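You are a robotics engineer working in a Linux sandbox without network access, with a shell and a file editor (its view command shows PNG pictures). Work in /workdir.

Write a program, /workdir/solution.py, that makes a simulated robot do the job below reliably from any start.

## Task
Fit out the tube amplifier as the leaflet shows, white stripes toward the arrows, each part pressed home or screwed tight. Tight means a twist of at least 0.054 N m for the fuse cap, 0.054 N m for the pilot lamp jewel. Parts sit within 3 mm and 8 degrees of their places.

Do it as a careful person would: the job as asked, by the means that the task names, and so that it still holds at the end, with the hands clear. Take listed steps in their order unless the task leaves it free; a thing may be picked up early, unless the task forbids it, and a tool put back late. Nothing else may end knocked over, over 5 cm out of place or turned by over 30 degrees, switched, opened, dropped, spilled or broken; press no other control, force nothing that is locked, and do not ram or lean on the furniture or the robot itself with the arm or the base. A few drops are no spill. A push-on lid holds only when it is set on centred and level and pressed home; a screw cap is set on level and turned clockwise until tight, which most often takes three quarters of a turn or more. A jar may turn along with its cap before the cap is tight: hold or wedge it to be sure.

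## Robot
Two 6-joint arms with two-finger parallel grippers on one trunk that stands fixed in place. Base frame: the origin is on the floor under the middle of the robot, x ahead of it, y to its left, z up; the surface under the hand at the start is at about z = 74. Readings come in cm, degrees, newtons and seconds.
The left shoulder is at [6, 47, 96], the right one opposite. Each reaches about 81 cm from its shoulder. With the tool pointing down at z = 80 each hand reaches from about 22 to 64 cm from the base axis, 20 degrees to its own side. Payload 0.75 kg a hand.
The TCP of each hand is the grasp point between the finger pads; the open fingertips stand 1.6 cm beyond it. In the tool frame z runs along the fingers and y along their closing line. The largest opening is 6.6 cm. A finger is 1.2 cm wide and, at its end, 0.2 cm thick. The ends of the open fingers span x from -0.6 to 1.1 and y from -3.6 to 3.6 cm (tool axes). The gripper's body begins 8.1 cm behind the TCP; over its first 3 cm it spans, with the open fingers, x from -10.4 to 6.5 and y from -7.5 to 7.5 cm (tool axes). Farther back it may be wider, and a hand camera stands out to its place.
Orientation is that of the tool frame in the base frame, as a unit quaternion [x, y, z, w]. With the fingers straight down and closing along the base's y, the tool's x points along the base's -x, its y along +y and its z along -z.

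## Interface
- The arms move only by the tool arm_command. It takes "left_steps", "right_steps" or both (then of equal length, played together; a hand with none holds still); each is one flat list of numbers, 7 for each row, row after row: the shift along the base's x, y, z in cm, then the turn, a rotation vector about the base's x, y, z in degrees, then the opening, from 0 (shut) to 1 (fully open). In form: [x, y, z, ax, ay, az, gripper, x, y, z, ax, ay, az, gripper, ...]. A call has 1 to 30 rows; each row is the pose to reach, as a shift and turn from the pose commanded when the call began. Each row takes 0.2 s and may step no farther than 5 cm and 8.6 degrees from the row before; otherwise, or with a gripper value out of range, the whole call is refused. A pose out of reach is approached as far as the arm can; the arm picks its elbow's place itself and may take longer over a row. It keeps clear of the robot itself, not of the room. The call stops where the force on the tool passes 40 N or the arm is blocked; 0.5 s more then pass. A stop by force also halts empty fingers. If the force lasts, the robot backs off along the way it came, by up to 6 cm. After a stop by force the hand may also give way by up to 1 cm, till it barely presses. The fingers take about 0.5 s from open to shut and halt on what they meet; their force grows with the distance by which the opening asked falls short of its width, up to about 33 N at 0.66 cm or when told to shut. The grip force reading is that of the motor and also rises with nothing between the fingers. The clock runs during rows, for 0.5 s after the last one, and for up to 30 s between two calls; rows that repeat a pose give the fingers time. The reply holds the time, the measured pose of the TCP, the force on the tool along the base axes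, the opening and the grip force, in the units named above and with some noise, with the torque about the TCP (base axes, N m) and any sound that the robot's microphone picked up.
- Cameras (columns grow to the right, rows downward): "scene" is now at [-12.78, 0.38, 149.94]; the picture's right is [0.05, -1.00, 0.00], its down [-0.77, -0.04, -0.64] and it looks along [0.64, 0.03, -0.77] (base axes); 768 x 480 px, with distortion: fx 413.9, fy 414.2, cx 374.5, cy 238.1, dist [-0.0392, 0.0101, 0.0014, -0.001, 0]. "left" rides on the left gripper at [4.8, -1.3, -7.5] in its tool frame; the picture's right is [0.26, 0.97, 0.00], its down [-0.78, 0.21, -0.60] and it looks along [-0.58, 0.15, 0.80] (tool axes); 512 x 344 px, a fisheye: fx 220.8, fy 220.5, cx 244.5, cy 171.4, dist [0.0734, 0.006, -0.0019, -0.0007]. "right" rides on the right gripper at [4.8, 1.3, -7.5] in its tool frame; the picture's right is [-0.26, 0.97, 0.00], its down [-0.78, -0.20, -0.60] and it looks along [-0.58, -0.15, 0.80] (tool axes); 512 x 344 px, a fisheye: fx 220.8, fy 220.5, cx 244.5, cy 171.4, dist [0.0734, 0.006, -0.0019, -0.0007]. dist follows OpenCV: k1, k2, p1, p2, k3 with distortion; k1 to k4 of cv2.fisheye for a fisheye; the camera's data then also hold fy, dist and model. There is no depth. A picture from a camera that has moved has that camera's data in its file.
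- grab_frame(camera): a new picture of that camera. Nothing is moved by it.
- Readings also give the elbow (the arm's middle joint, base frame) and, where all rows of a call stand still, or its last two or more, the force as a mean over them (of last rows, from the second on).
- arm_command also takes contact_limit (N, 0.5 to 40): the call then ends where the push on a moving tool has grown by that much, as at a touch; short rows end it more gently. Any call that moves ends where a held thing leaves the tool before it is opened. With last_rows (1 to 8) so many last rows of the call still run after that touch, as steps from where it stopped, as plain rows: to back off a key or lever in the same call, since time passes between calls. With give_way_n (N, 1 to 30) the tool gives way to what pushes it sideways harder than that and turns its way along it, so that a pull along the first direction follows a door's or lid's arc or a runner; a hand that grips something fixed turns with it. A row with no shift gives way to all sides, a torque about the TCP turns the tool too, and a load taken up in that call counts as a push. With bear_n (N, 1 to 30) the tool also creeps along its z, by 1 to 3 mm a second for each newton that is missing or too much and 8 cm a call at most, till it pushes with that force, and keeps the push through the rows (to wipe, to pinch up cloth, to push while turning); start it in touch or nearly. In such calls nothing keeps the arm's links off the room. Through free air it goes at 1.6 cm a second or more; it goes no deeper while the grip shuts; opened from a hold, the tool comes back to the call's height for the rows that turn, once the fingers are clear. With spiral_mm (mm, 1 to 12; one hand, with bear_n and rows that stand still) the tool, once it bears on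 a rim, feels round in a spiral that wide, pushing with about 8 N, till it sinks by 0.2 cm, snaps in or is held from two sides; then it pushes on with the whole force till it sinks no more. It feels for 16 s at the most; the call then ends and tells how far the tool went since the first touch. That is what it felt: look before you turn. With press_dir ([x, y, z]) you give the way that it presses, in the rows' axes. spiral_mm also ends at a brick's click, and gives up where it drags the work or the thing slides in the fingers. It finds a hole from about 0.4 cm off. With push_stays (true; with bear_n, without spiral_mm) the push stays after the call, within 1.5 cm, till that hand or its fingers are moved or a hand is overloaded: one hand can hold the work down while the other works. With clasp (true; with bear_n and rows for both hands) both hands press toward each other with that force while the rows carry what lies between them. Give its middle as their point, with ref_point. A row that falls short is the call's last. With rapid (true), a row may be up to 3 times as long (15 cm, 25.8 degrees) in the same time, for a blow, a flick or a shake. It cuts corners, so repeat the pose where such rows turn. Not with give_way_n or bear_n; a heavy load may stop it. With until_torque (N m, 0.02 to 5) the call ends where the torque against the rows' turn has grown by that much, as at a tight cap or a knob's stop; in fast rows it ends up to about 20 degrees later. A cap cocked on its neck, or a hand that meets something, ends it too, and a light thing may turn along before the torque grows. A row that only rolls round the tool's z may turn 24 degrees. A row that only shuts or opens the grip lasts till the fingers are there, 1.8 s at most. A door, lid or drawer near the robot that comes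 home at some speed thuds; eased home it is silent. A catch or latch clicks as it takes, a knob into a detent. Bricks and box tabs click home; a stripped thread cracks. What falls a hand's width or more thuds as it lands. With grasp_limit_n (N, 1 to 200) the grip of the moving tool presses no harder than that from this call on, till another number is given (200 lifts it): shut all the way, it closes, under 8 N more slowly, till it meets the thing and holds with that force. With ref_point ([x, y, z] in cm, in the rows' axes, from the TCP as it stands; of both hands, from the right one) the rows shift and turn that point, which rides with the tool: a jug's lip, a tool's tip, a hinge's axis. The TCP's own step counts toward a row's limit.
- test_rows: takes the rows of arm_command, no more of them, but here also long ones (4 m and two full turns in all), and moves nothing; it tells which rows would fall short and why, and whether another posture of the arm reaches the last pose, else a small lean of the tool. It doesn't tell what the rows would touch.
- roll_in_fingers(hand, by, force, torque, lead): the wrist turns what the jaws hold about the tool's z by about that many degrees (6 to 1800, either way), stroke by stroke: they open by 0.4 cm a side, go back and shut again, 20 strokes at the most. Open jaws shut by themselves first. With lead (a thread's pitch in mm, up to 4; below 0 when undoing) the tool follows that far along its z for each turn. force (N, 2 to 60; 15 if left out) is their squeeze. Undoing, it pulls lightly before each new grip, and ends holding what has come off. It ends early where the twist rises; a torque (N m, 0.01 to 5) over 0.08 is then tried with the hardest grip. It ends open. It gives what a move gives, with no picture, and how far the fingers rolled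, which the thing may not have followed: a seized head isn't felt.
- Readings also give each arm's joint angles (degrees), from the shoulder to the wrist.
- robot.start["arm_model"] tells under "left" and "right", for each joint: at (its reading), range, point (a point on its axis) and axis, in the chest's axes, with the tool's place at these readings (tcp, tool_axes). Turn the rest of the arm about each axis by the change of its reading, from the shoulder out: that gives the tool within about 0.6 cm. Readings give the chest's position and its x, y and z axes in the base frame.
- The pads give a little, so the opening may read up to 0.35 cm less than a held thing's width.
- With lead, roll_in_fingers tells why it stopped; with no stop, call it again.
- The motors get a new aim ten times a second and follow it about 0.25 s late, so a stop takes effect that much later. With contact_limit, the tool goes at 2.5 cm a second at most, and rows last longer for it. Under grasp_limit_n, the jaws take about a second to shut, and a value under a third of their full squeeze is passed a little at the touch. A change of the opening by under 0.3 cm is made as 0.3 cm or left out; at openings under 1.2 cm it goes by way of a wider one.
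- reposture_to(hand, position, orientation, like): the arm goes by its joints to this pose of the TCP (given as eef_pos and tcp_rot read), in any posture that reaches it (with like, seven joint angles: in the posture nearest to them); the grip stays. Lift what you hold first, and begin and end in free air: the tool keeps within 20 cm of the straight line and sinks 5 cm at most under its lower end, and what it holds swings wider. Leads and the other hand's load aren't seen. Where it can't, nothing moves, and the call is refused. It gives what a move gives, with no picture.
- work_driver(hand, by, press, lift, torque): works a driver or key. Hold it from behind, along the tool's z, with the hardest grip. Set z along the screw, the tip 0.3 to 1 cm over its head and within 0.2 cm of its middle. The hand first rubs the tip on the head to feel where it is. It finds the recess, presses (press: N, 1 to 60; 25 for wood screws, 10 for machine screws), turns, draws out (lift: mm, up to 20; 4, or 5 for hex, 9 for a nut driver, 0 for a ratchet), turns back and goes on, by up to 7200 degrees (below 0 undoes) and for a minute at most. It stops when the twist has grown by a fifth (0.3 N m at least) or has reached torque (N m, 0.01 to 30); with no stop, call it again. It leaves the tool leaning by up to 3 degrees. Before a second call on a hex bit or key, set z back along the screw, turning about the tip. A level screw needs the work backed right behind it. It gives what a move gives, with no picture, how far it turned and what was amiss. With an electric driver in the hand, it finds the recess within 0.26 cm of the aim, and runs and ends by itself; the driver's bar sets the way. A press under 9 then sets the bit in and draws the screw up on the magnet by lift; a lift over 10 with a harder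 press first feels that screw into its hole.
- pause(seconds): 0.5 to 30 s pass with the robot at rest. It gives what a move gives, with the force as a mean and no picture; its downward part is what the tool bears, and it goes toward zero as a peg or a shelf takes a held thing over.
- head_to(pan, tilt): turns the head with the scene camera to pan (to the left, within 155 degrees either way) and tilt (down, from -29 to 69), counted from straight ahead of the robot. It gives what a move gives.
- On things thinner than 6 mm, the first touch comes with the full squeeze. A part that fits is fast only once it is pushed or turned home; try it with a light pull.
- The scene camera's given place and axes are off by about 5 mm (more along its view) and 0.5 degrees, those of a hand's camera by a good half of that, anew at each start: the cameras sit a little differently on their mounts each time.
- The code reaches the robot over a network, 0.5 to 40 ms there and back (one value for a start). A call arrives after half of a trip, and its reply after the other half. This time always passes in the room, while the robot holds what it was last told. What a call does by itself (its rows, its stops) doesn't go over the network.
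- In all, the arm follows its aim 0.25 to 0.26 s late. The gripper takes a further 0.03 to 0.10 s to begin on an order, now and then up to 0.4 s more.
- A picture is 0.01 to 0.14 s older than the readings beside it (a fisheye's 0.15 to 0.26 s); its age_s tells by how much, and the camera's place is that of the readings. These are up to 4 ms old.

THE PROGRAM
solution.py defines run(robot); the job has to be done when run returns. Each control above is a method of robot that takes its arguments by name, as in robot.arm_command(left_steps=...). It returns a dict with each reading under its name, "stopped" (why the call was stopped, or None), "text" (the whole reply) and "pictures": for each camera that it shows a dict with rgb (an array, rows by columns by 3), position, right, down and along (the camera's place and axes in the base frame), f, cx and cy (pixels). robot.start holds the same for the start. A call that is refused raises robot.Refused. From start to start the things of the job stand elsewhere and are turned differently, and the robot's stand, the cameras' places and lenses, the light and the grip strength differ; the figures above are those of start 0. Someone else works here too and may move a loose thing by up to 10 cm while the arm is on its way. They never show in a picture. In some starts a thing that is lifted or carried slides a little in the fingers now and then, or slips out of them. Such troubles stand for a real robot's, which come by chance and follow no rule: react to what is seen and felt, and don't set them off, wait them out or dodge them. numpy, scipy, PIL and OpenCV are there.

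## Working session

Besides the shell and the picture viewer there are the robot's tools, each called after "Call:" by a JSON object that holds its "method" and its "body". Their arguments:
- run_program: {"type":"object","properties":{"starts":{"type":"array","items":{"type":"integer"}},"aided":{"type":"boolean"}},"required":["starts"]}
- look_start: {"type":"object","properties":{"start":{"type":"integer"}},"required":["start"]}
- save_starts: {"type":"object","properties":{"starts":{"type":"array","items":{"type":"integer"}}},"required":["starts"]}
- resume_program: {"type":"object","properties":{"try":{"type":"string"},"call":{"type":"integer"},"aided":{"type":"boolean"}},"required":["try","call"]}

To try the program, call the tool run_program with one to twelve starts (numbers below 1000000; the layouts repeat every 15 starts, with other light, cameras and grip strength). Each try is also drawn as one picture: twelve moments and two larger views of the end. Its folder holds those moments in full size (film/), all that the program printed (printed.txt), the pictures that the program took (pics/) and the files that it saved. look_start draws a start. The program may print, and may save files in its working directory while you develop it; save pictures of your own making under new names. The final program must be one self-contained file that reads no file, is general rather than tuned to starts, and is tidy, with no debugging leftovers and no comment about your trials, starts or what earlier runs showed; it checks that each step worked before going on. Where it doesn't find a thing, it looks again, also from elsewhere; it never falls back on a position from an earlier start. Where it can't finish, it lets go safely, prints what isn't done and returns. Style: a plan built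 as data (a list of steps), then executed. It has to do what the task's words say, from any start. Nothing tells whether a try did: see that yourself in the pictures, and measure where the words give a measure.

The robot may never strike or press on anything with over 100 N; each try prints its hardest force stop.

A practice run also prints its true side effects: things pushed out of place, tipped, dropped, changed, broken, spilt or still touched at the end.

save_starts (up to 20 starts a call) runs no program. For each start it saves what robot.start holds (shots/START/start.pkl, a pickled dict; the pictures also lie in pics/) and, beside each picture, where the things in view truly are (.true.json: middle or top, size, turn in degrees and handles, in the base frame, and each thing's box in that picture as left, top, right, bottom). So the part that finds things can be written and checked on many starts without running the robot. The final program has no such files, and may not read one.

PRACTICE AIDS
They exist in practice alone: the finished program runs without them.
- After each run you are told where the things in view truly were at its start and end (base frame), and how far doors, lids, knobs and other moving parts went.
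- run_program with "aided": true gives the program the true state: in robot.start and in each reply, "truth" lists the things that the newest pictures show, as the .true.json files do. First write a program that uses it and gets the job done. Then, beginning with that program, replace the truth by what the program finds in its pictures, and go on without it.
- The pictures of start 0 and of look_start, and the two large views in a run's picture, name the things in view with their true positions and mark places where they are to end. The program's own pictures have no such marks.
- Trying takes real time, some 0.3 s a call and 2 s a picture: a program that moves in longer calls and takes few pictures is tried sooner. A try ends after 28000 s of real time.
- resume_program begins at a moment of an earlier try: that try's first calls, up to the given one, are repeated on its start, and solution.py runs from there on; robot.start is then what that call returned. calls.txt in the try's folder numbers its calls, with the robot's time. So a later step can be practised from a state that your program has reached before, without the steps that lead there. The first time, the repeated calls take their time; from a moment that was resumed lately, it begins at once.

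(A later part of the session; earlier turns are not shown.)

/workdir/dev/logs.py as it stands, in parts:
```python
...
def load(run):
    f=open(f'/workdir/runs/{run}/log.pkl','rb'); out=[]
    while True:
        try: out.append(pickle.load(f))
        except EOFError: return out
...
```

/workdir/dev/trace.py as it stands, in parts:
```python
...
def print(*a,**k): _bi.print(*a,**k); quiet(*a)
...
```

```bash
cd /workdir && sed -n 88,200p src/40_room*; cat src/60_planning* | sed -n 1,200p; grep -n -B12 -A12 "pull" runs/057_start149/trace.txt | cut -c1-220 | head -80
```

```text
# ---------------------------------------------------------------- choosing grips and ways

LEANS, HEADINGS = rad(np.arange(-12, 67, 6)), rad(np.arange(-180, 180, 6))
HEADING_STEP = HEADINGS[1] - HEADINGS[0]
TWIST_COST = 3.0
STROKE_COST = 40.0  # of screwing with strokes of one heading step


@dataclass
class Grip:
    """How a hand takes an upright part: at which height over its foot, with what lean and heading."""
    kind: Kind
    height: float
    lean: float
    heading: float

    @property
    def pad(self):
        """The point of the tool that lies on the part's axis."""
        return np.array([0.08 if self.kind.fastening == "screw" else 0.3, 0.0, 1.0])

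    @property
    def width(self):
        return 2 * self.kind.radius_at(self.height)

    @property
    def opening(self):
        return self.width + (0.8 if self.kind.fastening == "screw" else 1.2)

    @property
    def clear(self):
        """How far the hand has to rise to be clear of the part."""
        return self.kind.height - self.height + 2.2

    def tool(self, foot, turn=0.0):
        return tool_pose(foot + self.height * UP, self.heading + turn, self.lean) @ pose(-self.pad)


def awkwardness(arm, room, tool, opening, rise):
    """How badly a tool pose, entered from rise above, suits the arm and the room; infinite where it won't do."""
    joints = arm.joints_for(tool)
    if joints is None:
        return np.inf
    elbow, roll, pitch, spin = np.degrees(joints[2:])
    if elbow < 35 or pitch < 15 or abs(roll) > 110 or abs(spin) > 155 or arm.joints_for(raised(tool, rise)) is None:
        return np.inf
    gap = room.clearance(tool, opening)
    if gap < 0:
        return np.inf
    return (max(0, 3 - elbow / 20) ** 2 + max(0, 2.6 - pitch / 15) ** 2 + (roll / 70) ** 2
            + max(0, 1.6 - 2.5 * gap) ** 2 + (room.trespass(apply(tool, HAND_BODY)) / 1.5) ** 2)


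def grip_at(kind, index):
    height, lean, heading = index
    return Grip(kind, kind.grips[height], LEANS[lean], HEADINGS[heading % len(HEADINGS)])


def grip_costs(arm, room, kind, foot):
    """The awkwardness of all grips of a part that stands on foot, by height, lean and heading."""
    costs = np.zeros((len(kind.grips), len(LEANS), len(HEADINGS)))
    for index in np.ndindex(costs.shape):
        grip = grip_at(kind, index)
        rise = max(grip.clear, kind.rim - kind.home + 3)
        costs[index] = (awkwardness(arm, room, grip.tool(foot), grip.opening, rise)
                        + ((grip.lean - kind.lean) / rad(40)) ** 2)
    return costs


def cheapest(costs):
    index = np.unravel_index(np.argmin(costs), costs.shape)
    return costs[index], index


def swept(costs, steps):
    """The worst cost on the way from each heading to the one so many steps on."""
    return np.max([np.roll(costs, -step, axis=2) for step in range(min(0, steps), max(0, steps) + 1)], axis=0)


def with_strokes(costs):
    """The costs of grips for screwing: the longer a stroke can be made clockwise from there, the better."""
    return np.min([swept(costs, -steps) + STROKE_COST / steps for steps in range(2, 21)], axis=0)


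def blindness(arm, seat):
    """The costs of the headings from which the hand's camera sees the stripe of a part in this seat badly."""
    aslant = abs(wrap(HEADINGS + arm.sign * rad(10) - yaw_of(seat) - np.pi / 2))
    return np.clip((aslant - rad(36)) / rad(11), 0, 2.5) ** 2


def stroke_end(arm, room, grip, foot, way):
    """How far a grip can be turned one way about a part that stands on foot."""
    turn = 0.0
    while abs(turn) < rad(80) and awkwardness(arm, room, grip.tool(foot, turn + way * rad(3)), grip.opening, 0) < 7:
        turn += way * rad(3)
    return turn


@dataclass
class Move:
    """Taking a part with a grip and turning it by an angle: on the way to its seat, or only where it stands."""
    cost: float
    part: Part
    grip: Grip
    turn: float
    in_place: bool = False


def plan_move(part, at_part, at_seat, seat):
    """The best next move for a part, from the costs of the grips where it stands and at its seat."""
    kind, count = part.kind, len(HEADINGS)
    if not kind.stripe:
        cost, index = cheapest(at_part + at_seat.min(axis=2, keepdims=True))
        return Move(cost, part, grip_at(kind, index), HEADINGS[np.argmin(at_seat[index[:2]])] - HEADINGS[index[2]])
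    turn = wrap(yaw_of(seat) - yaw_of(part.frame))
    needed = round(turn / HEADING_STEP)
    direct = [cheapest(at_part + np.roll(at_seat, -steps, axis=2)) for steps in range(count)]
    moves = [Move(direct[needed % count][0], part, grip_at(kind, direct[needed % count][1]), turn)]
    further = np.arange(-count // 2, count // 2)
    for steps in [*range(-24, -1), *range(2, 25)]:
        cost, index = cheapest(swept(at_part, steps))
        rest = min(direct[(needed - steps - more) % count][0] + (2 * TWIST_COST + abs(more) if more else 0)
                   for more in further)
        moves.append(Move(TWIST_COST + 0.5 * cost + rest, part, grip_at(kind, index), steps * HEADING_STEP, True))
    return min(moves, key=lambda move: move.cost)


def way_up(arm, tool, level):
    """The joints from a tool pose up to a level: along its plumb line, then drawn in as the elbow gets straight."""
    line, inward = [], (SHOULDERS[arm.side] - tool[:3, 3]) * [1, 1, 0]
    for rise in np.arange(0, max(level - tool[2, 3], 0) + 1.99, 2):
        for _ in range(12 if line else 1):
            joints = arm.joints_for(raised(tool, rise))
            if joints is not None and (not line or joints[2] > min(line[0][2], rad(28))):
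                break
            tool = pose(0.1 * inward / norm(inward)) @ tool
        else:
            break
        line.append(joints)
    return line


def crossing(arm, start, end, tuck):
    """Joints from start to end, with the arm tucked in on the way, and how far the hand has come at each."""
    shares = np.linspace(0, 1, 13)
    path = start + np.outer(shares, end - start) + tuck * np.outer(np.sin(np.pi * shares), [0, -1, 1.3, 0, -0.3, 0])
    corners = np.array([apply(arm.tool_at(joints), [(-6, 0, -9), (0, 5, 1), (0, -5, 1)]) for joints in path])
    gone = np.r_[0, np.cumsum(norm(np.diff(corners, axis=0), axis=2).max(axis=1) + 1e-6)]
    marks = np.linspace(0, gone[-1], 1 + 3 * (1 + int(gone[-1] / 3.5)))
    return np.array([np.interp(marks, gone, angles) for angles in path.T]).T, marks


def find_way(arm, room, goal, points):
    """Joints that bring points of the tool clear of the room to a pose: the way up, and that across and down."""
    start, best = arm.tool, (-np.inf, None)
    for tuck, rise in itertools.product(rad([0, 12, 24]), range(0, 31, 2)):
        level = max(start[2, 3], goal[2, 3]) + rise
        up, down = way_up(arm, start, level) or [arm.joints], way_up(arm, goal, level)[::-1]
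        if not down:
            raise Trouble(f"the {arm.side} arm can't reach there")
        across, gone = crossing(arm, up[-1], down[0], tuck)
        needs = [(joints, 0.3) for end, line in ((start, up), (goal, down)) for joints in line
                 if norm(arm.tool_at(joints)[:2, 3] - end[:2, 3]) > 0.25]
        needs += zip(across, np.minimum(2.6, 0.8 + 0.45 * np.minimum(gone, gone[-1] - gone)))
        spare = np.inf
        for joints, gap in needs:
            placed = apply(arm.tool_at(joints), points)
            spare = min(spare, room.gaps(placed).min() - gap, 1.5 - room.trespass(placed) if gap > 2 else np.inf)
            if spare < best[0]:
                break
        way = up[1:], up[-1:] + list(across[3:-1:3]) + down[:1] + down
        if spare >= 0:
            return way
        best = max(best, (spare, way), key=lambda entry: entry[0])
    if best[0] < -1.0:
        raise Trouble(f"there is no free way for the {arm.side} arm")
    return best[1]


def vantage(arm, room, target, heading, distances, slopes):
    """A tool pose, well clear of the room, from which the camera sees a point along a heading; None if none."""
    for distance, slope, askew in itertools.product(distances, rad(slopes), rad([12, 26])):
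        tool = tool_pose([0, 0, 0], heading, rad(54) - slope + askew)
        eye = target + distance * (np.sin(slope) * UP - np.cos(slope) * rot_z(heading)[:, 0])
        tool[:3, 3] = eye - tool[:3, :3] @ arm.camera_in_tool()[:3, 3]
        if (room.gaps(np.linspace(target, eye, 20)[2:]).min() > 0.2
                and awkwardness(arm, room, raised(tool, -1), FULL_OPENING, 6) < 8
                and all(room.clearance(raised(tool, rise), FULL_OPENING) > 0.7 for rise in (-1, 5, 10, 15))):
            return tool
    return None


19-[95]   stripe 11 turn 0 sure 14.2
20-[95]  view fits 0.27 0.42 0.51 0.51 0.47 0.46 0.30 0.40 0.52 0.52 0.47 0.46 0.28 0.40 0.52 0.45 0.46 0.46 own moved [ 0.19  0.07 -1.34] marks None at [2.86 0.8  3.53] yaw 10.5 tilt [0.1 0.4] TRUE d [-0.1  -0.09 -0.13]
21-[102]  lower h 1.49 off [ 0.52 -0.49] rot [-0.3 -0.1  0. ] F [8.8, -13.7, 3.7]
22-[108]   stripe 10 turn 0 sure 14.2
23-[108]  view fits 0.29 0.39 0.54 0.54 0.45 0.46 0.26 0.40 0.54 0.53 0.46 0.54 0.26 0.42 0.51 0.51 0.46 0.52 own moved [ 0.17  0.07 -1.31] marks None at [2.92 0.88 3.72] yaw 10.2 tilt [-0.1  0.4] TRUE d [-0.16 -0.17 -0.
24-[128]  lower h 0.62 off [ 0.6  -0.16] rot [ 1.  -0.  -0.3] F [-8.1, 12.4, 6.3]
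25-   [135] heard: snap | stops so far: 1, the hardest at 44 N | stopped in row 5 (left hand): the force on the tool passed its limit at 44 N (the readings are from after the stop); the commanded pose is now the measured
26-[136]  pressed [ 2.94  1.15 -0.06] yaw 9.9 tilt [1.1 0.4] ['snap']
27-[137]  rocks fit 0.44 [-0.05 -0.09  0.12] tilt [ 1.13 -0.17] marks None TRUE d [-0.03 -0.1   0.  ] yaw 13 tilt 0
28-[137]   stripe 10 turn 0 sure 14.2
29-[137]  ASKEW? True 9.9 TRUE d [-0.03 -0.1   0.  ] yaw 13 tilt 0
30-power tube  ASKEW? True 9.9 TRUE d [-0.03 -0.1   0.  ] yaw 13 tilt 0
31: pull False rose 0.0 []
32-[141]  END fit 0.48 [ 0.04 -0.07  0.11] tilt 0.3 marks None TRUE d [-0.04 -0.2   0.  ] yaw 13 tilt 0
33-fit: the power tube sits with its stripe askew
34-recover: there is no free way for the left arm
35-recover: there is no free way for the left arm
36-[141] ===== rectifier (8.7, 1.0)
37-fit: there is no free way for the left arm
38-recover: there is no free way for the left arm
39-recover: there is no free way for the left arm
40-[141] ===== preamp tube (0.0, -4.4)
41-fit: there is no free way for the left arm
42-recover: there is no free way for the left arm
43-recover: there is no free way for the left arm
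```

```bash
cd /workdir && head -30 runs/057_start149/trace.txt | cut -c1-260; tail -12 runs/057_start149/calls.txt | cut -c1-300; cat dev/logs.py | head -40
```

```text
[42] survey 19 [55.27 -2.8 ] [('shield', [35.0, 24.2]), ('shield', [31.6, 17.6]), ('shield', [40.9, 29.5]), ('knob', [34.5, -13.8]), ('knob', [30.2, -37.3]), ('knob', [32.4, -26.9]), ('fuse c', [37.5, -19.0]), ('jewel', [28.1, 33.0])]
[42] ===== power tube (2.8999999999999986, 1.0)
[56] choose left [63.18 39.5  74.8 ] cost 5.5 h 8.3 lean 18 head -42 turn 66 sure 29.9 views 0 TWIST
[59]  locate 1 True 0.47 [63.29 39.5 ] TRUE d [-0.16 -0.61  0.  ] yaw 29 tilt 0
[61]  locate 1 True 0.44 [63.29 39.5 ] TRUE d [-0.16 -0.6   0.  ] yaw 29 tilt 0
[61]  locate 2 True 0.45 [63.29 39.5 ] TRUE d [-0.16 -0.6   0.  ] yaw 29 tilt 0
[64]  lower h -0.07 off [ 0.01 -0.05] rot [-0.3  0.3 -0.4] F [3.0, 0.2, 4.3]
[65]  took opening 2.88 of 3.10 pad off [ 0.02 -0.04 -0.09]
[67] put back
[67]  lower h 0.01 off [-0.07  0.18] rot [-0.   0.  -0.4] F [-18.0, 4.2, 3.8]
[74] choose left [63.12 39.67 74.8 ] cost 2.4 h 8.3 lean 48 head 60 turn -95 sure 14.2 views 2 
[77]  locate 1 True 0.57 [63.22 39.75] TRUE d [-0.11 -0.54  0.  ] yaw 95 tilt 0
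[80]  locate 1 True 0.49 [63.17 39.64] TRUE d [-0.22 -0.48  0.  ] yaw 95 tilt 0
[80]  locate 2 True 0.50 [63.18 39.66] TRUE d [-0.2  -0.49  0.  ] yaw 95 tilt 0
[82]  lower h -0.09 off [0.07 0.03] rot [-0.3 -0.1 -0.2] F [-10.1, 4.1, 3.2]
[83]  took opening 2.91 of 3.10 pad off [ 0.03  0.04 -0.1 ]
[90]   stripe 10 turn 0 sure 14.2
[90]  view fits 0.29 0.41 0.41 0.52 0.52 0.46 0.28 0.39 0.39 0.52 0.46 0.46 0.32 0.40 0.40 0.52 0.45 0.47 own moved [ 0.23  0.06 -1.33] marks None at [2.66 1.02 3.01] yaw 10.3 tilt [ 0.3 -0.8] TRUE d [-0.1  -0.2  -0.11] yaw 15 tilt 1
[95]   stripe 11 turn 0 sure 14.2
[95]  view fits 0.27 0.42 0.51 0.51 0.47 0.46 0.30 0.40 0.52 0.52 0.47 0.46 0.28 0.40 0.52 0.45 0.46 0.46 own moved [ 0.19  0.07 -1.34] marks None at [2.86 0.8  3.53] yaw 10.5 tilt [0.1 0.4] TRUE d [-0.1  -0.09 -0.13] yaw 15 tilt 1
[102]  lower h 1.49 off [ 0.52 -0.49] rot [-0.3 -0.1  0. ] F [8.8, -13.7, 3.7]
[108]   stripe 10 turn 0 sure 14.2
[108]  view fits 0.29 0.39 0.54 0.54 0.45 0.46 0.26 0.40 0.54 0.53 0.46 0.54 0.26 0.42 0.51 0.51 0.46 0.52 own moved [ 0.17  0.07 -1.31] marks None at [2.92 0.88 3.72] yaw 10.2 tilt [-0.1  0.4] TRUE d [-0.16 -0.17 -0.12] yaw 15 tilt 1
[128]  lower h 0.62 off [ 0.6  -0.16] rot [ 1.  -0.  -0.3] F [-8.1, 12.4, 6.3]
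   [135] heard: snap | stops so far: 1, the hardest at 44 N | stopped in row 5 (left hand): the force on the tool passed its limit at 44 N (the readings are from after the stop); the commanded pose is now the measured one
[136]  pressed [ 2.94  1.15 -0.06] yaw 9.9 tilt [1.1 0.4] ['snap']
[137]  rocks fit 0.44 [-0.05 -0.09  0.12] tilt [ 1.13 -0.17] marks None TRUE d [-0.03 -0.1   0.  ] yaw 13 tilt 0
[137]   stripe 10 turn 0 sure 14.2
[137]  ASKEW? True 9.9 TRUE d [-0.03 -0.1   0.  ] yaw 13 tilt 0
power tube  ASKEW? True 9.9 TRUE d [-0.03 -0.1   0.  ] yaw 13 tilt 0
130 212.7 s arm_command
131 214.4 s arm_command
132 215.9 s arm_command
133 217.5 s arm_command
134 219.0 s arm_command
135 220.3 s arm_command
136 221.3 s arm_command
137 221.3 s grab_frame
138 223.1 s arm_command
139 224.0 s arm_command
140 225.5 s arm_command
141 225.5 s grab_frame
import sys,pickle,glob,os; sys.path.insert(0,'/workdir/dev')
from lib import *; from mont import mont
np.set_printoptions(precision=2,suppress=True,linewidth=220)
def load(run):
    f=open(f'/workdir/runs/{run}/log.pkl','rb'); out=[]
    while True:
        try: out.append(pickle.load(f))
        except EOFError: return out
def picfiles(run,cam):
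    return sorted(glob.glob(f'/workdir/runs/{run}/pics/*_{cam}.png'),key=lambda a:int(os.path.basename(a).split('_')[0]))
def pictures(run,log=None):
    """call number -> Picture"""
    log=log or load(run); out={}; fs={c:picfiles(run,c) for c in ('left','right','scene')}; k={c:0 for c in fs}
    if not log[0][3]['pictures']:
        for c in fs: k[c]=len(fs[c])-sum(c in r.get('pictures',{}) for n,nm,kw,r in log if not nm.startswith('note'))
    for n,name,kw,rep in log:
        if name.startswith('note'): continue
        if 'left_eef_pos' in rep: last=rep
        for c,p in rep.get('pictures',{}).items():
            if k[c]>=len(fs[c]): continue
            out[(n,c) if name=='start' else n]=(c,p,fs[c][k[c]],last); k[c]+=1
    return out
def getpic(e):
    c,p,f=e[:3]; P=Picture({**p,'rgb':cv2.imread(f)[...,::-1]}); P.cam=c; P.file=f; return P
def readpose(rep,h): return pose(rep[h+'_eef_pos'],Rotation.from_quat(rep[h+'_tcp_rot']).as_matrix())
class FakeRobot:
    def __init__(s,start): s.start=start
def arms_of(log,n=None):
    st=[r for k,nm,kw,r in log if nm=='note:state' and (n is None or k<=n)][-1]; arms={}
    for s in st[0]:
        a=arms[s]=Arm.__new__(Arm); a.side=s; a.sign=1 if s=='left' else -1
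        a.errors,a.mount,a.aim,a.way=st[0][s][:4]; a.sounds=[]; a.take(log[0][3])
    return (arms,)+tuple(st[1:])
def posed(e,arms):
    p=getpic(e); a=arms[p.cam]; a.take(e[3]); p.joints=a.joints; p.opening=a.opening; p.tool=a.tool_at(p.joints); p.pose=p.tool@a.camera_in_tool(); p.hands=[(p.tool,p.opening)]; return p
def canvas(p,s=3,gamma=0.7):
    im=np.clip(255*(p.rgb[...,::-1]/255.)**gamma,0,255).astype(np.uint8); return cv2.resize(im,None,fx=s,fy=s,interpolation=cv2.INTER_CUBIC)
def draw(im,px,s=3,col=(0,255,0),closed=False):
    cv2.polylines(im,[np.round(((np.asarray(px)+.5)*s-.5)*16).astype(np.int32)],closed,col,1,cv2.LINE_AA,4)
def ring(r,z,n=40):
```

```bash
cd /workdir && cat > dev/t61.py <<'E'
from logs import *
log=load(sys.argv[1]); a,b=int(sys.argv[2]),int(sys.argv[3])
for n,name,kw,rep in log:
    if name.startswith('note') or not a<=n<=b: continue
    h='left'
    st=np.array(kw.get('left_steps',[])).reshape(-1,7) if name=='arm_command' else None
    print(n,name,None if st is None else (len(st),st[-1] if len(st) else ''),rep.get('left_eef_pos'),rep.get('left_joint angles'),rep.get('left_wrist_force'),rep.get('left_opening'),rep.get('stopped'))
E
cd dev && python3 t61.py 057_start149 106 141 | cut -c1-260
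```

```text
106 arm_command (5, array([ 0.06,  0.01, -2.49,  1.8 ,  1.9 ,  0.17,  0.  ])) [56.42, -5.08, 93.59] [51.2, 62.5, 0.0, 22.4, -24.4, 54.2, 40.1] [-15.4, 19.7, -2.7] 2.88 None
107 grab_frame None None None None None None
108 grab_frame None None None None None None
109 arm_command (3, array([ 0.1 , -0.13, -1.18,  0.86,  0.04, -0.52,  0.  ])) [56.48, -5.22, 92.35] [51.2, 65.2, 0.0, 19.0, -23.8, 55.7, 38.7] [-8.9, 10.8, -0.1] 2.88 None
110 arm_command (3, array([ 0.24,  0.13,  0.04, -0.17, -0.13,  0.21,  0.  ])) [56.54, -5.26, 92.34] [51.2, 65.8, 0.0, 17.7, -23.5, 56.1, 38.2] [-10.2, 11.9, 1.4] 2.88 None
111 arm_command (3, array([ 0.11,  0.11,  0.  ,  0.04, -0.02,  0.08,  0.  ])) [56.67, -5.12, 92.37] [51.0, 65.9, 0.0, 17.7, -23.4, 56.2, 38.1] [-8.8, 11.7, 1.2] 2.88 None
112 arm_command (3, array([ 0.  ,  0.  ,  0.  , -0.51,  0.23,  0.5 ,  0.  ])) [56.68, -5.15, 91.81] [51.0, 65.9, 0.0, 18.6, -23.5, 55.4, 38.9] [5.4, -6.6, 0.9] 2.88 None
113 arm_command (3, array([ 0.02,  0.06,  0.44, -0.34, -0.03,  0.42,  0.  ])) [56.7, -5.06, 91.21] [51.0, 65.8, 0.0, 19.7, -24.0, 54.7, 40.5] [11.6, -14.3, -1.6] 2.88 None
114 arm_command (3, array([-0.36, -0.29,  1.06, -0.1 , -0.51, -0.32,  0.  ])) [56.66, -5.1, 93.7] [51.1, 65.9, 0.0, 15.4, -23.4, 57.7, 38.7] [-6.8, 10.3, 0.1] 2.88 None
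115 arm_command (3, array([ 0.02, -0.03, -1.29,  0.65,  0.52, -0.  ,  0.  ])) [56.47, -5.16, 91.74] [51.3, 65.9, 0.0, 18.7, -24.1, 55.9, 39.5] [-8.8, 11.8, -2.2] 2.88 None
116 arm_command (3, array([ 0.07, -0.09,  0.53,  0.02, -0.7 , -0.56,  0.  ])) [56.61, -5.29, 93.13] [51.3, 66.4, 0.0, 15.5, -24.0, 57.2, 38.3] [-7.2, 10.1, -0.3] 2.88 None
117 arm_command (3, array([-0.04,  0.09, -0.35, -0.08,  0.57,  0.62,  0.  ])) [56.57, -5.22, 93.01] [51.3, 66.5, 0.0, 15.5, -23.9, 57.4, 38.8] [-4.7, 7.0, 1.5] 2.88 None
118 arm_command (3, array([-0.01,  0.01, -0.35,  0.41,  0.08, -0.2 ,  0.  ])) [56.47, -5.24, 91.51] [51.3, 66.5, 0.0, 17.9, -24.1, 56.1, 39.2] [-7.5, 9.9, -0.9] 2.88 None
119 arm_command (3, array([ 0.43, -0.19, -0.08, -0.92, -0.88, -0.45,  0.  ])) [56.8, -5.53, 92.43] [51.2, 68.0, 0.0, 13.9, -23.4, 56.7, 37.9] [-5.0, 6.4, 1.7] 2.88 None
120 arm_command (3, array([-0.23,  0.58, -0.49,  1.33,  1.49,  1.12,  0.  ])) [56.59, -5.09, 91.36] [51.2, 66.5, 0.0, 18.1, -24.2, 56.0, 39.7] [3.7, -5.8, -0.1] 2.88 None
121 arm_command (3, array([ 0.24, -0.62,  0.04, -1.44, -1.26, -0.95,  0.  ])) [56.79, -5.55, 91.86] [51.2, 67.4, 0.0, 15.8, -23.7, 55.5, 39.2] [-8.0, 9.0, 1.8] 2.88 None
122 arm_command (3, array([-0.19,  0.48, -0.41,  1.64,  1.02,  0.42,  0.  ])) [56.64, -5.13, 91.52] [51.2, 67.6, 0.0, 15.5, -23.8, 57.3, 38.6] [-8.2, 9.2, 1.2] 2.88 None
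123 arm_command (3, array([ 0.03, -0.1 , -0.37, -0.01, -0.04, -0.18,  0.  ])) [56.69, -5.18, 91.29] [51.2, 68.7, 0.0, 13.9, -23.6, 57.7, 38.4] [-4.9, 6.3, 1.4] 2.88 None
124 arm_command (3, array([ 0.01, -0.03, -0.34,  0.1 ,  0.07, -0.08,  0.  ])) [56.71, -5.21, 90.87] [51.2, 69.3, 0.0, 13.4, -23.6, 57.7, 38.4] [-3.5, 4.8, 2.1] 2.88 None
125 arm_command (3, array([ 0.01, -0.04, -0.34,  0.1 ,  0.07, -0.08,  0.  ])) [56.72, -5.24, 90.83] [51.2, 69.4, 0.0, 13.4, -23.6, 57.6, 38.0] [-1.5, 0.8, 2.9] 2.88 None
126 arm_command (3, array([ 0.01, -0.03, -0.34,  0.1 ,  0.07, -0.08,  0.  ])) [56.83, -5.33, 90.69] [51.2, 69.4, 0.0, 13.8, -23.9, 56.8, 37.9] [1.5, -2.7, 6.1] 2.88 None
127 arm_command (3, array([-0.01,  0.02, -0.33,  0.24,  0.15, -0.03,  0.  ])) [56.88, -5.36, 90.69] [51.2, 67.9, 0.0, 16.9, -24.6, 54.9, 38.6] [6.1, -8.9, 7.4] 2.88 None
128 arm_command (3, array([ 0.1 , -0.27, -0.04, -1.49, -0.13,  0.48,  0.  ])) [57.06, -5.39, 90.68] [51.1, 68.7, 0.0, 15.5, -24.5, 55.1, 38.6] [-8.1, 12.4, 6.3] 2.88 None
129 arm_command (3, array([ 0.15,  0.02,  2.46, -0.25, -1.88, -0.69,  0.  ])) [57.05, -5.42, 91.05] [51.1, 69.8, 0.0, 12.5, -23.9, 56.7, 38.0] [-1.2, 2.4, -0.5] 2.88 None
130 arm_command (8, array([-0.28,  0.16, -3.15,  1.9 ,  2.39,  0.24,  0.  ])) [57.05, -5.4, 90.62] [51.1, 69.0, 0.0, 15.1, -24.5, 55.2, 38.5] [4.1, -6.0, 9.4] 2.88 None
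131 arm_command (6, array([-0.22,  0.11, -1.84,  0.83,  1.27,  0.08,  0.  ])) [57.09, -5.35, 90.54] [51.0, 69.5, 0.0, 14.1, -24.1, 55.8, 38.4] [-1.0, 3.7, 12.9] 2.88 None
132 arm_command (5, array([-0.26,  0.1 , -1.44,  0.82,  1.18,  0.04,  0.  ])) [57.1, -5.27, 90.42] [50.9, 67.8, 0.0, 17.7, -24.6, 54.0, 39.6] [-6.5, 11.8, 16.5] 2.88 None
133 arm_command (5, array([-0.35,  0.16, -1.46,  0.72,  0.9 , -0.05,  0.  ])) [57.04, -5.29, 90.37] [51.0, 66.8, 0.0, 19.9, -25.0, 52.7, 40.0] [-10.2, 15.5, 19.5] 2.88 None
134 arm_command (5, array([-0.32,  0.18, -1.39,  0.78,  1.07,  0.06,  0.  ])) [57.07, -5.29, 90.25] [50.9, 66.1, 0.0, 21.5, -25.2, 51.7, 40.3] [7.5, -6.3, 27.8] 2.88 None
135 arm_command (5, array([-0.37,  0.23, -1.46,  0.93,  1.02,  0.03,  0.  ])) [56.71, -5.29, 89.8] [51.2, 65.6, 0.0, 23.2, -25.7, 51.4, 41.2] [-0.4, -4.2, 4.9] 2.9 stopped in row 5 (left hand): the force on the tool passed its limit at 44 N (the readings are f
136 arm_command (2, array([0., 0., 0., 0., 0., 0., 0.])) [56.71, -5.29, 89.81] [51.2, 65.6, 0.0, 23.2, -25.7, 51.4, 41.2] [0.1, -2.4, 3.9] 2.9 None
137 grab_frame None None None None None None
138 arm_command (6, array([-0.06,  0.05, -0.99,  0.88,  0.8 ,  0.09,  0.  ])) [56.69, -5.27, 89.83] [51.2, 66.0, 0.0, 22.2, -25.3, 52.2, 40.9] [-18.6, 22.5, 1.1] 2.9 None
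139 arm_command (2, array([ 0.04, -0.03,  1.02, -0.77, -0.56,  0.05,  0.  ])) [56.71, -5.29, 89.81] [51.2, 66.6, 0.0, 21.1, -25.2, 52.8, 40.6] [5.3, -11.3, 6.2] 2.91 None
140 arm_command (4, array([0.  , 0.  , 0.  , 0.  , 0.  , 0.  , 0.65])) [56.86, -5.4, 90.48] [51.2, 66.6, 0.0, 20.2, -25.1, 52.8, 40.3] [-10.8, 13.6, -0.4] 4.31 None
141 grab_frame None None None None None None
```

```bash
cd /workdir && for s in 145 150 143; do grep -n -B4 -A4 "capacitor  ASKEW" runs/057_start$s/trace.txt | cut -c1-220; done; cat src/10_base.py | sed -n 1,169p
```

```text
105-[296]  rocks fit 0.66 [-0.06 -0.01  0.21] tilt [-0.47 -0.81] marks 12 TRUE d [ 0.05 -0.32  0.  ] yaw -9 tilt 0
106-[297]  rocks fit 0.63 [-0.06 -0.01  0.21] tilt [-0.51 -0.78] marks 12 TRUE d [ 0.05 -0.32  0.  ] yaw -9 tilt 0
107-[297]   stripe -9 turn 0 sure 13.2
108-[297]  ASKEW? True -9.2 TRUE d [ 0.05 -0.32  0.  ] yaw -9 tilt 0
109:capacitor  ASKEW? True -9.2 TRUE d [ 0.05 -0.32  0.  ] yaw -9 tilt 0
110- pull False rose 0.7 []
111-[302]  END fit 0.65 [ 0.03 -0.01  0.31] tilt 4.2 marks 14 TRUE d [ 0.03 -0.52  0.  ] yaw -10 tilt 4
112-fit: the capacitor sits with its stripe askew
113-[305] survey 19 [57.41 -2.58] [('shield', [36.8, 23.8]), ('shield', [45.2, 28.5]), ('shield', [42.5, 19.9]), ('knob', [36.9, -30.1]), ('knob', [46.2, -34.9]), ('knob', [32.3, -21.4]), ('fuse c', [50.0, -27.1]), ('jew
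78-[208]  rocks fit 0.62 [-0.04 -0.04  0.2 ] tilt [0.45 0.22] marks 23 TRUE d [-0.08 -0.15  0.  ] yaw 11 tilt 2
79-[209]  rocks fit 0.61 [-0.03 -0.04  0.2 ] tilt [0.34 0.23] marks 23 TRUE d [-0.08 -0.15  0.  ] yaw 11 tilt 2
80-[209]   stripe 12 turn 2 sure 13.5
81-[209]  ASKEW? True 12.4 TRUE d [-0.08 -0.15  0.  ] yaw 11 tilt 2
82:capacitor  ASKEW? True 12.4 TRUE d [-0.08 -0.15  0.  ] yaw 11 tilt 2
83- pull False rose 0.2 []
84-[214]  END fit 0.67 [ 0.02 -0.03  0.27] tilt 2.4 marks 26 TRUE d [ 0.01 -0.35  0.  ] yaw 8 tilt 2
85-fit: the capacitor sits with its stripe askew
86-[217] survey 19 [47.21  8.92] [('shield', [28.7, 26.9]), ('shield', [42.8, 31.2]), ('shield', [46.4, 42.4]), ('knob', [49.6, -34.0]), ('knob', [34.4, -13.6]), ('knob', [53.9, -27.1]), ('fuse c', [41.4, -19.9]), ('jewe
80-[210]  rocks fit 0.65 [-0.04 -0.02  0.04] tilt [0.39 0.23] marks 25 TRUE d [ 0.03 -0.31  0.  ] yaw 9 tilt 0
81-[211]  rocks fit 0.63 [-0.04 -0.02  0.04] tilt [0.38 0.24] marks 25 TRUE d [ 0.03 -0.31  0.  ] yaw 9 tilt 0
82-[211]   stripe 7 turn 7 sure -12.0
83-[211]  ASKEW? True 7.5 TRUE d [ 0.03 -0.31  0.  ] yaw 9 tilt 0
84:capacitor  ASKEW? True 7.5 TRUE d [ 0.03 -0.31  0.  ] yaw 9 tilt 0
85-   [212] heard: pop
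86- pull True rose 3.0 ['pop']
87-[219]   stripe -1 turn -11 sure 16.2
88-[219]  view fits 0.35 0.68 0.69 0.68 0.34 0.71 0.71 0.71 0.34 0.72 0.72 0.44 own moved [0.79 0.59 0.19] marks 20 at [13.91  2.05  4.93] yaw -0.5 tilt [ 4.7 -7.1] TRUE d [ 0.35 -0.74 -0.43] yaw 0 tilt 9
"""Fit out the tube amplifier as its leaflet shows.

Lengths are in cm, angles in radians unless a name says otherwise. Poses are 4 x 4 matrices.
"""
import itertools
import re
from copy import copy
from dataclasses import dataclass, field, replace

import cv2
import numpy as np
from scipy.ndimage import gaussian_filter, maximum_filter1d
from scipy.optimize import least_squares
from scipy.spatial import cKDTree
from scipy.spatial.transform import Rotation

rad = np.radians
norm = np.linalg.norm
UP = np.array([0.0, 0.0, 1.0])


class Trouble(Exception):
    """A step did not work out."""


# ---------------------------------------------------------------- geometry

def rot_z(angle):
    c, s = np.cos(angle), np.sin(angle)
    return np.array([[c, -s, 0.0], [s, c, 0.0], [0.0, 0.0, 1.0]])


def rot_y(angle):
    c, s = np.cos(angle), np.sin(angle)
    return np.array([[c, 0.0, s], [0.0, 1.0, 0.0], [-s, 0.0, c]])


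def rot_vec(vector):
    return cv2.Rodrigues(np.array(vector, float))[0]


def vec_of(matrix):
    return Rotation.from_matrix(matrix).as_rotvec()


def pose(place=(0, 0, 0), turn=None):
    result = np.eye(4)
    result[:3, 3] = place
    if turn is not None:
        result[:3, :3] = turn
    return result


def inverse(frame):
    return pose(-frame[:3, :3].T @ frame[:3, 3], frame[:3, :3].T)


def apply(frame, points):
    return np.asarray(points, float) @ frame[:3, :3].T + frame[:3, 3]


def nudged(frame, step):
    """The frame shifted by step[:3] and turned about its own origin by step[3:]."""
    return pose(frame[:3, 3] + step[:3], rot_vec(step[3:]) @ frame[:3, :3])


def difference(frame, origin):
    """The step that nudges origin into frame."""
    return np.r_[frame[:3, 3] - origin[:3, 3], vec_of(frame[:3, :3] @ origin[:3, :3].T)]


def raised(frame, height):
    return pose(frame[:3, 3] + height * UP, frame[:3, :3])


def wrap(angle):
    return (angle + np.pi) % (2 * np.pi) - np.pi


def yaw_of(frame):
    return np.arctan2(frame[1, 0], frame[0, 0])


def tool_pose(place, heading, lean=0.0):
    """Fingers down, their tips swung out by lean toward heading; they close across the heading."""
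    return pose(place, rot_z(heading) @ rot_y(np.pi - lean))


# ---------------------------------------------------------------- pictures

class Picture:
    """A camera's picture, with the best known pose of that camera (x right, y down, z along)."""

    def __init__(self, data):
        self.rgb = np.asarray(data["rgb"], np.float32)
        self.gray = self.rgb.mean(axis=2)
        self.focal = np.array([data["f"], data.get("fy", data["f"])])
        self.centre = np.array([data["cx"], data["cy"]])
        self.dist = np.array(data.get("dist", np.zeros(5)), float)
        self.fisheye = data.get("model") == "fisheye"
        axes = np.array([data["right"], data["down"], data["along"]], float).T
        self.pose = pose(data["position"], Rotation.from_matrix(axes).as_matrix())
        self.hands = []

    def carried_to(self, tool):
        """This picture of a hand's camera, posed as if the hand had taken it with the tool there."""
        picture = copy(self)
        picture.pose, picture.hands = tool @ inverse(self.tool) @ self.pose, [(tool, self.opening)]
        return picture

    def project(self, points, camera=None):
        camera = self.pose if camera is None else camera
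        local = (np.asarray(points, float) - camera[:3, 3]) @ camera[:3, :3]
        k = self.dist
        if self.fisheye:
            radius = np.maximum(np.hypot(local[..., 0], local[..., 1]), 1e-9)
            angle = np.arctan2(radius, local[..., 2])
            a2 = np.minimum(angle * angle, 2.5)
            bent = angle * (1 + a2 * (k[0] + a2 * (k[1] + a2 * (k[2] + a2 * k[3]))))
            return local[..., :2] * (bent / radius)[..., None] * self.focal + self.centre
        depth = np.maximum(local[..., 2], 1e-3)
        x, y = local[..., 0] / depth, local[..., 1] / depth
        r2 = np.minimum(x * x + y * y, 4.0)
        radial = 1 + r2 * (k[0] + r2 * (k[1] + r2 * k[4]))
        bent = np.stack([x * radial + 2 * k[2] * x * y + k[3] * (r2 + 2 * x * x),
                         y * radial + 2 * k[3] * x * y + k[2] * (r2 + 2 * y * y)], -1)
        return bent * self.focal + self.centre

    def inside(self, pixels, margin=2):
        height, width = self.gray.shape
        u, v = pixels[..., 0], pixels[..., 1]
        within = (u > margin) & (u < width - 1 - margin) & (v > margin) & (v < height - 1 - margin)
        if self.fisheye:
            within &= np.hypot(u - width / 2, v - height / 2) < 0.485 * width
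        return within

    def ray(self, pixel):
        """The direction in which a pixel looks."""
        if self.fisheye:
            bent = (np.asarray(pixel) - self.centre) / self.focal
            angles = np.linspace(0, 1.5, 300)
            angle = np.interp(norm(bent), angles * np.polyval([*self.dist[3::-1], 1], angles ** 2), angles)
            return self.pose[:3, :3] @ np.r_[np.sin(angle) * bent / norm(bent), np.cos(angle)]
        flat = cv2.undistortPoints((np.array([[pixel]], float) - self.centre) / self.focal, np.eye(3), self.dist)
        return self.pose[:3, :3] @ np.r_[flat.ravel(), 1] / norm(np.r_[flat.ravel(), 1])

    def point_at(self, pixel, height):
        """The point at this height that a pixel shows."""
        ray = self.ray(pixel)
        return self.pose[:3, 3] + ray * (height - self.pose[2, 3]) / ray[2]

    def read(self, pixels, image=None):
        """The image's values at an array of pixel positions."""
        image = self.gray if image is None else image
        grid = pixels.reshape(-1, pixels.shape[-2], 2).astype(np.float32)
        values = cv2.remap(image, grid, None, cv2.INTER_CUBIC, borderMode=cv2.BORDER_REPLICATE)
        return np.maximum(values, 0).reshape(pixels.shape[:-1] + image.shape[2:])


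def summit(scores):
    """Where a score map peaks, as (column, row) from its middle, and how high; None at its border."""
    row, col = np.unravel_index(np.argmax(scores), scores.shape)
    if not (0 < row < scores.shape[0] - 1 and 0 < col < scores.shape[1] - 1):
        return None, 0.0
    fine = [(a - c) / (2 * (a - 2 * b + c) - 1e-9)
            for a, b, c in (scores[row, col - 1:col + 2], scores[row - 1:row + 2, col])]
    return np.array([col, row]) + fine - (np.array(scores.shape[::-1]) - 1) / 2, scores[row, col]
```

```bash
cd /workdir && sed -n 1,110p src/25_parts.py
```

```text
# ---------------------------------------------------------------- the parts
# A part's frame lies at its foot, z along its axis; its stripe faces -y.

@dataclass(eq=False)
class Kind:
    """A kind of part. Outlines and rings are lists of (radius, height over the foot)."""
    name: str
    hull: list  # its outline
    rings: list  # the circles that show as edges
    solids: list  # the outlines of what is opaque; None if all of it is
    probe: tuple  # log-colour weights, and points on and beside it: (across, away, up) as a camera sees it
    stand: float  # the height of its foot before it is fitted
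    grips: tuple  # the heights at which it may be gripped
    rim: float  # the height of its foot over the top plate where it first meets its seat,
    home: float  # and where it is home
    clarity: float  # how well its edges fit in a good picture
    stripe: tuple = None  # radius, lower and upper end
    spin: float = 5.0  # by about how many degrees it may turn in the fingers as they shut
    fastening: str = "snap"
    short: float = 0.0  # how far over home it is set down, to drop or to be screwed the rest of the way
    lean: float = rad(20)  # the lean of the hand that suits it best
    tint: tuple = None  # the colour weights in which its edges show, if not in plain colour
    hole: float = 0.0  # the radius of its hole in the rack, if that shows round it
    rocks: bool = False  # whether it can still be tilted when it is home

    @property
    def height(self):
        return self.hull[-1][1]

    @property
    def radius(self):
        return max(radius for radius, _ in self.hull)

    def radius_at(self, height):
        radii, heights = np.array(self.hull).T
        return np.interp(height, heights + 1e-6 * np.arange(len(heights)), radii)


def circle(radius, height, count=8):
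    angles = 2 * np.pi * np.arange(count) / count
    return [(radius * np.cos(angle), radius * np.sin(angle), height) for angle in angles]


def blob(weights, radius, clear, height):
    return weights, circle(radius, height, 4) + [(0, 0, height)], circle(clear, height)


def column(weights, radius, clear, heights):
    on = [(x, 0, z) for x in (-radius, radius) for z in heights]
    return weights, on, [(x, 0, heights[0]) for x in (-clear, clear)] + [(x, -clear, heights[0] - 1) for x in (-1, 1)]


def disc(radius, height):
    return [(radius, height - 0.03), (radius, height)]


DARK, BLUE, PALE, RED = (-1, 0, 0), (-1, 0, 0.6), (0, 0, 1), (1, -1, 0)
POWER = Kind(
    "power tube", [(1.62, 1.4), (1.62, 3.32), (1.55, 3.32), (1.55, 9.7), (0.94, 10.52), (0, 10.9)],
    [(1.62, 1.4), (1.62, 3.32), (1.26, 4.82), (1.26, 8.94), (1.55, 9.7), (0.94, 10.52)],
    [[(1.62, 1.4), (1.62, 3.32)], [(0.65, 4.82), (0.65, 8.94)], disc(1.26, 4.82), disc(1.26, 8.94),
     [(1.55, 9.7), (0.94, 10.52), (0, 10.9)]],
    column(DARK, 0.8, 2.5, (2, 3, 9.5)), stand=74.8, grips=(6.5, 8.3), rim=1.57, home=0.2, clarity=0.6,
    stripe=(1.69, 1.7, 3.0))
RECTIFIER = Kind(
    "rectifier", [(1.62, 1.4), (1.62, 3.35), (1.42, 3.35), (2.22, 7.85), (2.1, 8.5), (1.45, 10.2), (1.45, 11.55),
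                  (1.05, 12.2), (0, 12.4)],
    [(1.62, 1.4), (1.62, 3.35), (1.2, 5.78), (1.2, 9.8), (1.45, 11.55), (1.05, 12.2)],
    [[(1.62, 1.4), (1.62, 3.35)], [(1.05, 5.78), (1.05, 9.8)], disc(1.2, 9.8),
     [(1.45, 11.55), (1.05, 12.2), (0, 12.4)]],
    column((0, -1, 0), 0.8, 2.6, (2, 3, 8)), stand=74.8, grips=(10.7,), rim=1.57, home=0.2, clarity=0.65,
    stripe=(1.69, 1.7, 3.0))
CAPACITOR = Kind(
    "capacitor", [(1.61, 1.4), (1.61, 3.27), (1.71, 3.27), (1.71, 8.67), (1.31, 8.87), (0, 8.87)],
    [(1.61, 1.4), (1.71, 3.27), (1.31, 8.87)], None,
    column(BLUE, 0.9, 2.6, (2, 5, 8.5)), stand=74.8, grips=(5.8, 7.4), rim=1.57, home=0.2, clarity=0.7,
    stripe=(1.74, 1.7, 7.0), rocks=True)
PREAMP = Kind(
    "preamp tube", [(1.055, 0.7), (1.055, 4.91), (0.82, 5.45), (0, 5.6)],
    [(1.055, 0.7), (0.86, 2.12), (0.86, 4.09), (1.055, 4.91), (0.82, 5.45)],
    [[(0.45, 2.12), (0.45, 4.09)], disc(0.86, 2.12), disc(0.86, 4.09), [(1.055, 4.91), (0.82, 5.45), (0, 5.6)]],
    column(DARK, 0.3, 1.8, (2, 3, 4)), stand=75.5, grips=(3.6,), rim=1.0, home=0.3, clarity=0.52,
    stripe=(1.09, 0.95, 2.05), spin=20.0)
FUSE = Kind(
    "fuse", [(0.3, 0), (0.3, 3.2)], [(0.3, 0), (0.3, 0.6), (0.3, 2.6), (0.3, 3.2)],
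    [[(0.3, 0), (0.3, 0.6)], [(0.3, 2.6), (0.3, 3.2)]],
    blob(DARK, 0.1, 1.3, 2.0), stand=74.4, grips=(2.85,), rim=2.1, home=0.0, clarity=0.65, fastening="loose",
    short=0.6, hole=0.39)
FUSE_CAP = Kind(
    "fuse cap", [(1.0, 0), (1.0, 2.3), (0.87, 2.52)], [(1.0, 0), (0.87, 2.52)], None,
    (DARK, circle(0.6, 0.7, 4) + circle(0.6, 2.2, 4), circle(2.3, 1.3)),
    stand=TABLE_Z, grips=(1.8,), rim=2.1, home=1.16, clarity=0.75, fastening="screw", short=0.19, lean=0.0)
SHIELD = Kind(
    "shield", [(1.38, 0), (1.38, 5.8), (1.22, 6.36)], [(1.38, 0), (1.22, 6.36), (0.61, 6.36)], None,
    (PALE, circle(0.9, 6.35), [(0, 0, 6.35)] * 2 + circle(2.1, 6.35)),
    stand=TABLE_Z, grips=(4.6,), rim=5.9, home=0.0, clarity=0.82)
JEWEL = Kind(
    "jewel", [(1.1, 0), (1.1, 0.9), (0.83, 1.1), (0.68, 1.55), (0.29, 1.84), (0, 1.88)], [(0.83, 1.1)], None,
    blob(RED, 0.35, 1.8, 1.45), stand=TABLE_Z, grips=(0.8,), rim=1.1, home=0.43, clarity=0.5, fastening="screw",
    short=0.17, lean=0.0, tint=(1.5, -1.5, 0))
KNOB = Kind(
    "knob", [(1.56, 0), (1.56, 0.27), (1.18, 0.48), (1.1, 2.04)], [(1.56, 0), (1.56, 0.27), (1.18, 0.48), (1.1, 2.04)],
    None, (PALE, circle(0.6, 2.0), circle(1.8, 2.0)[:5] + circle(3.0, 2.0)[5:]),
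    stand=TABLE_Z, grips=(1.45,), rim=1.4, home=0.2, clarity=0.85)
LOOSE_PARTS = {SHIELD: 3, KNOB: 3, FUSE_CAP: 1, JEWEL: 1}
RACK_Z = TABLE_Z + 2.2
RACKS = [((9.0, 8.5), [(POWER, (-6.4, 5.8)), (POWER, (0, 5.8)), (POWER, (6.4, 5.8)), (POWER, (-6.4, -0.2)),
                       (PREAMP, (0, -0.2)), (PREAMP, (6.4, -0.2)), (PREAMP, (6.4, -5.8))]),
         ((9.0, 5.4), [(CAPACITOR, (-6.5, 2.6)), (RECTIFIER, (0.3, 2.6)), (CAPACITOR, (6.5, 2.6)),
                       (FUSE, (-3.1, -3.1))])]
```

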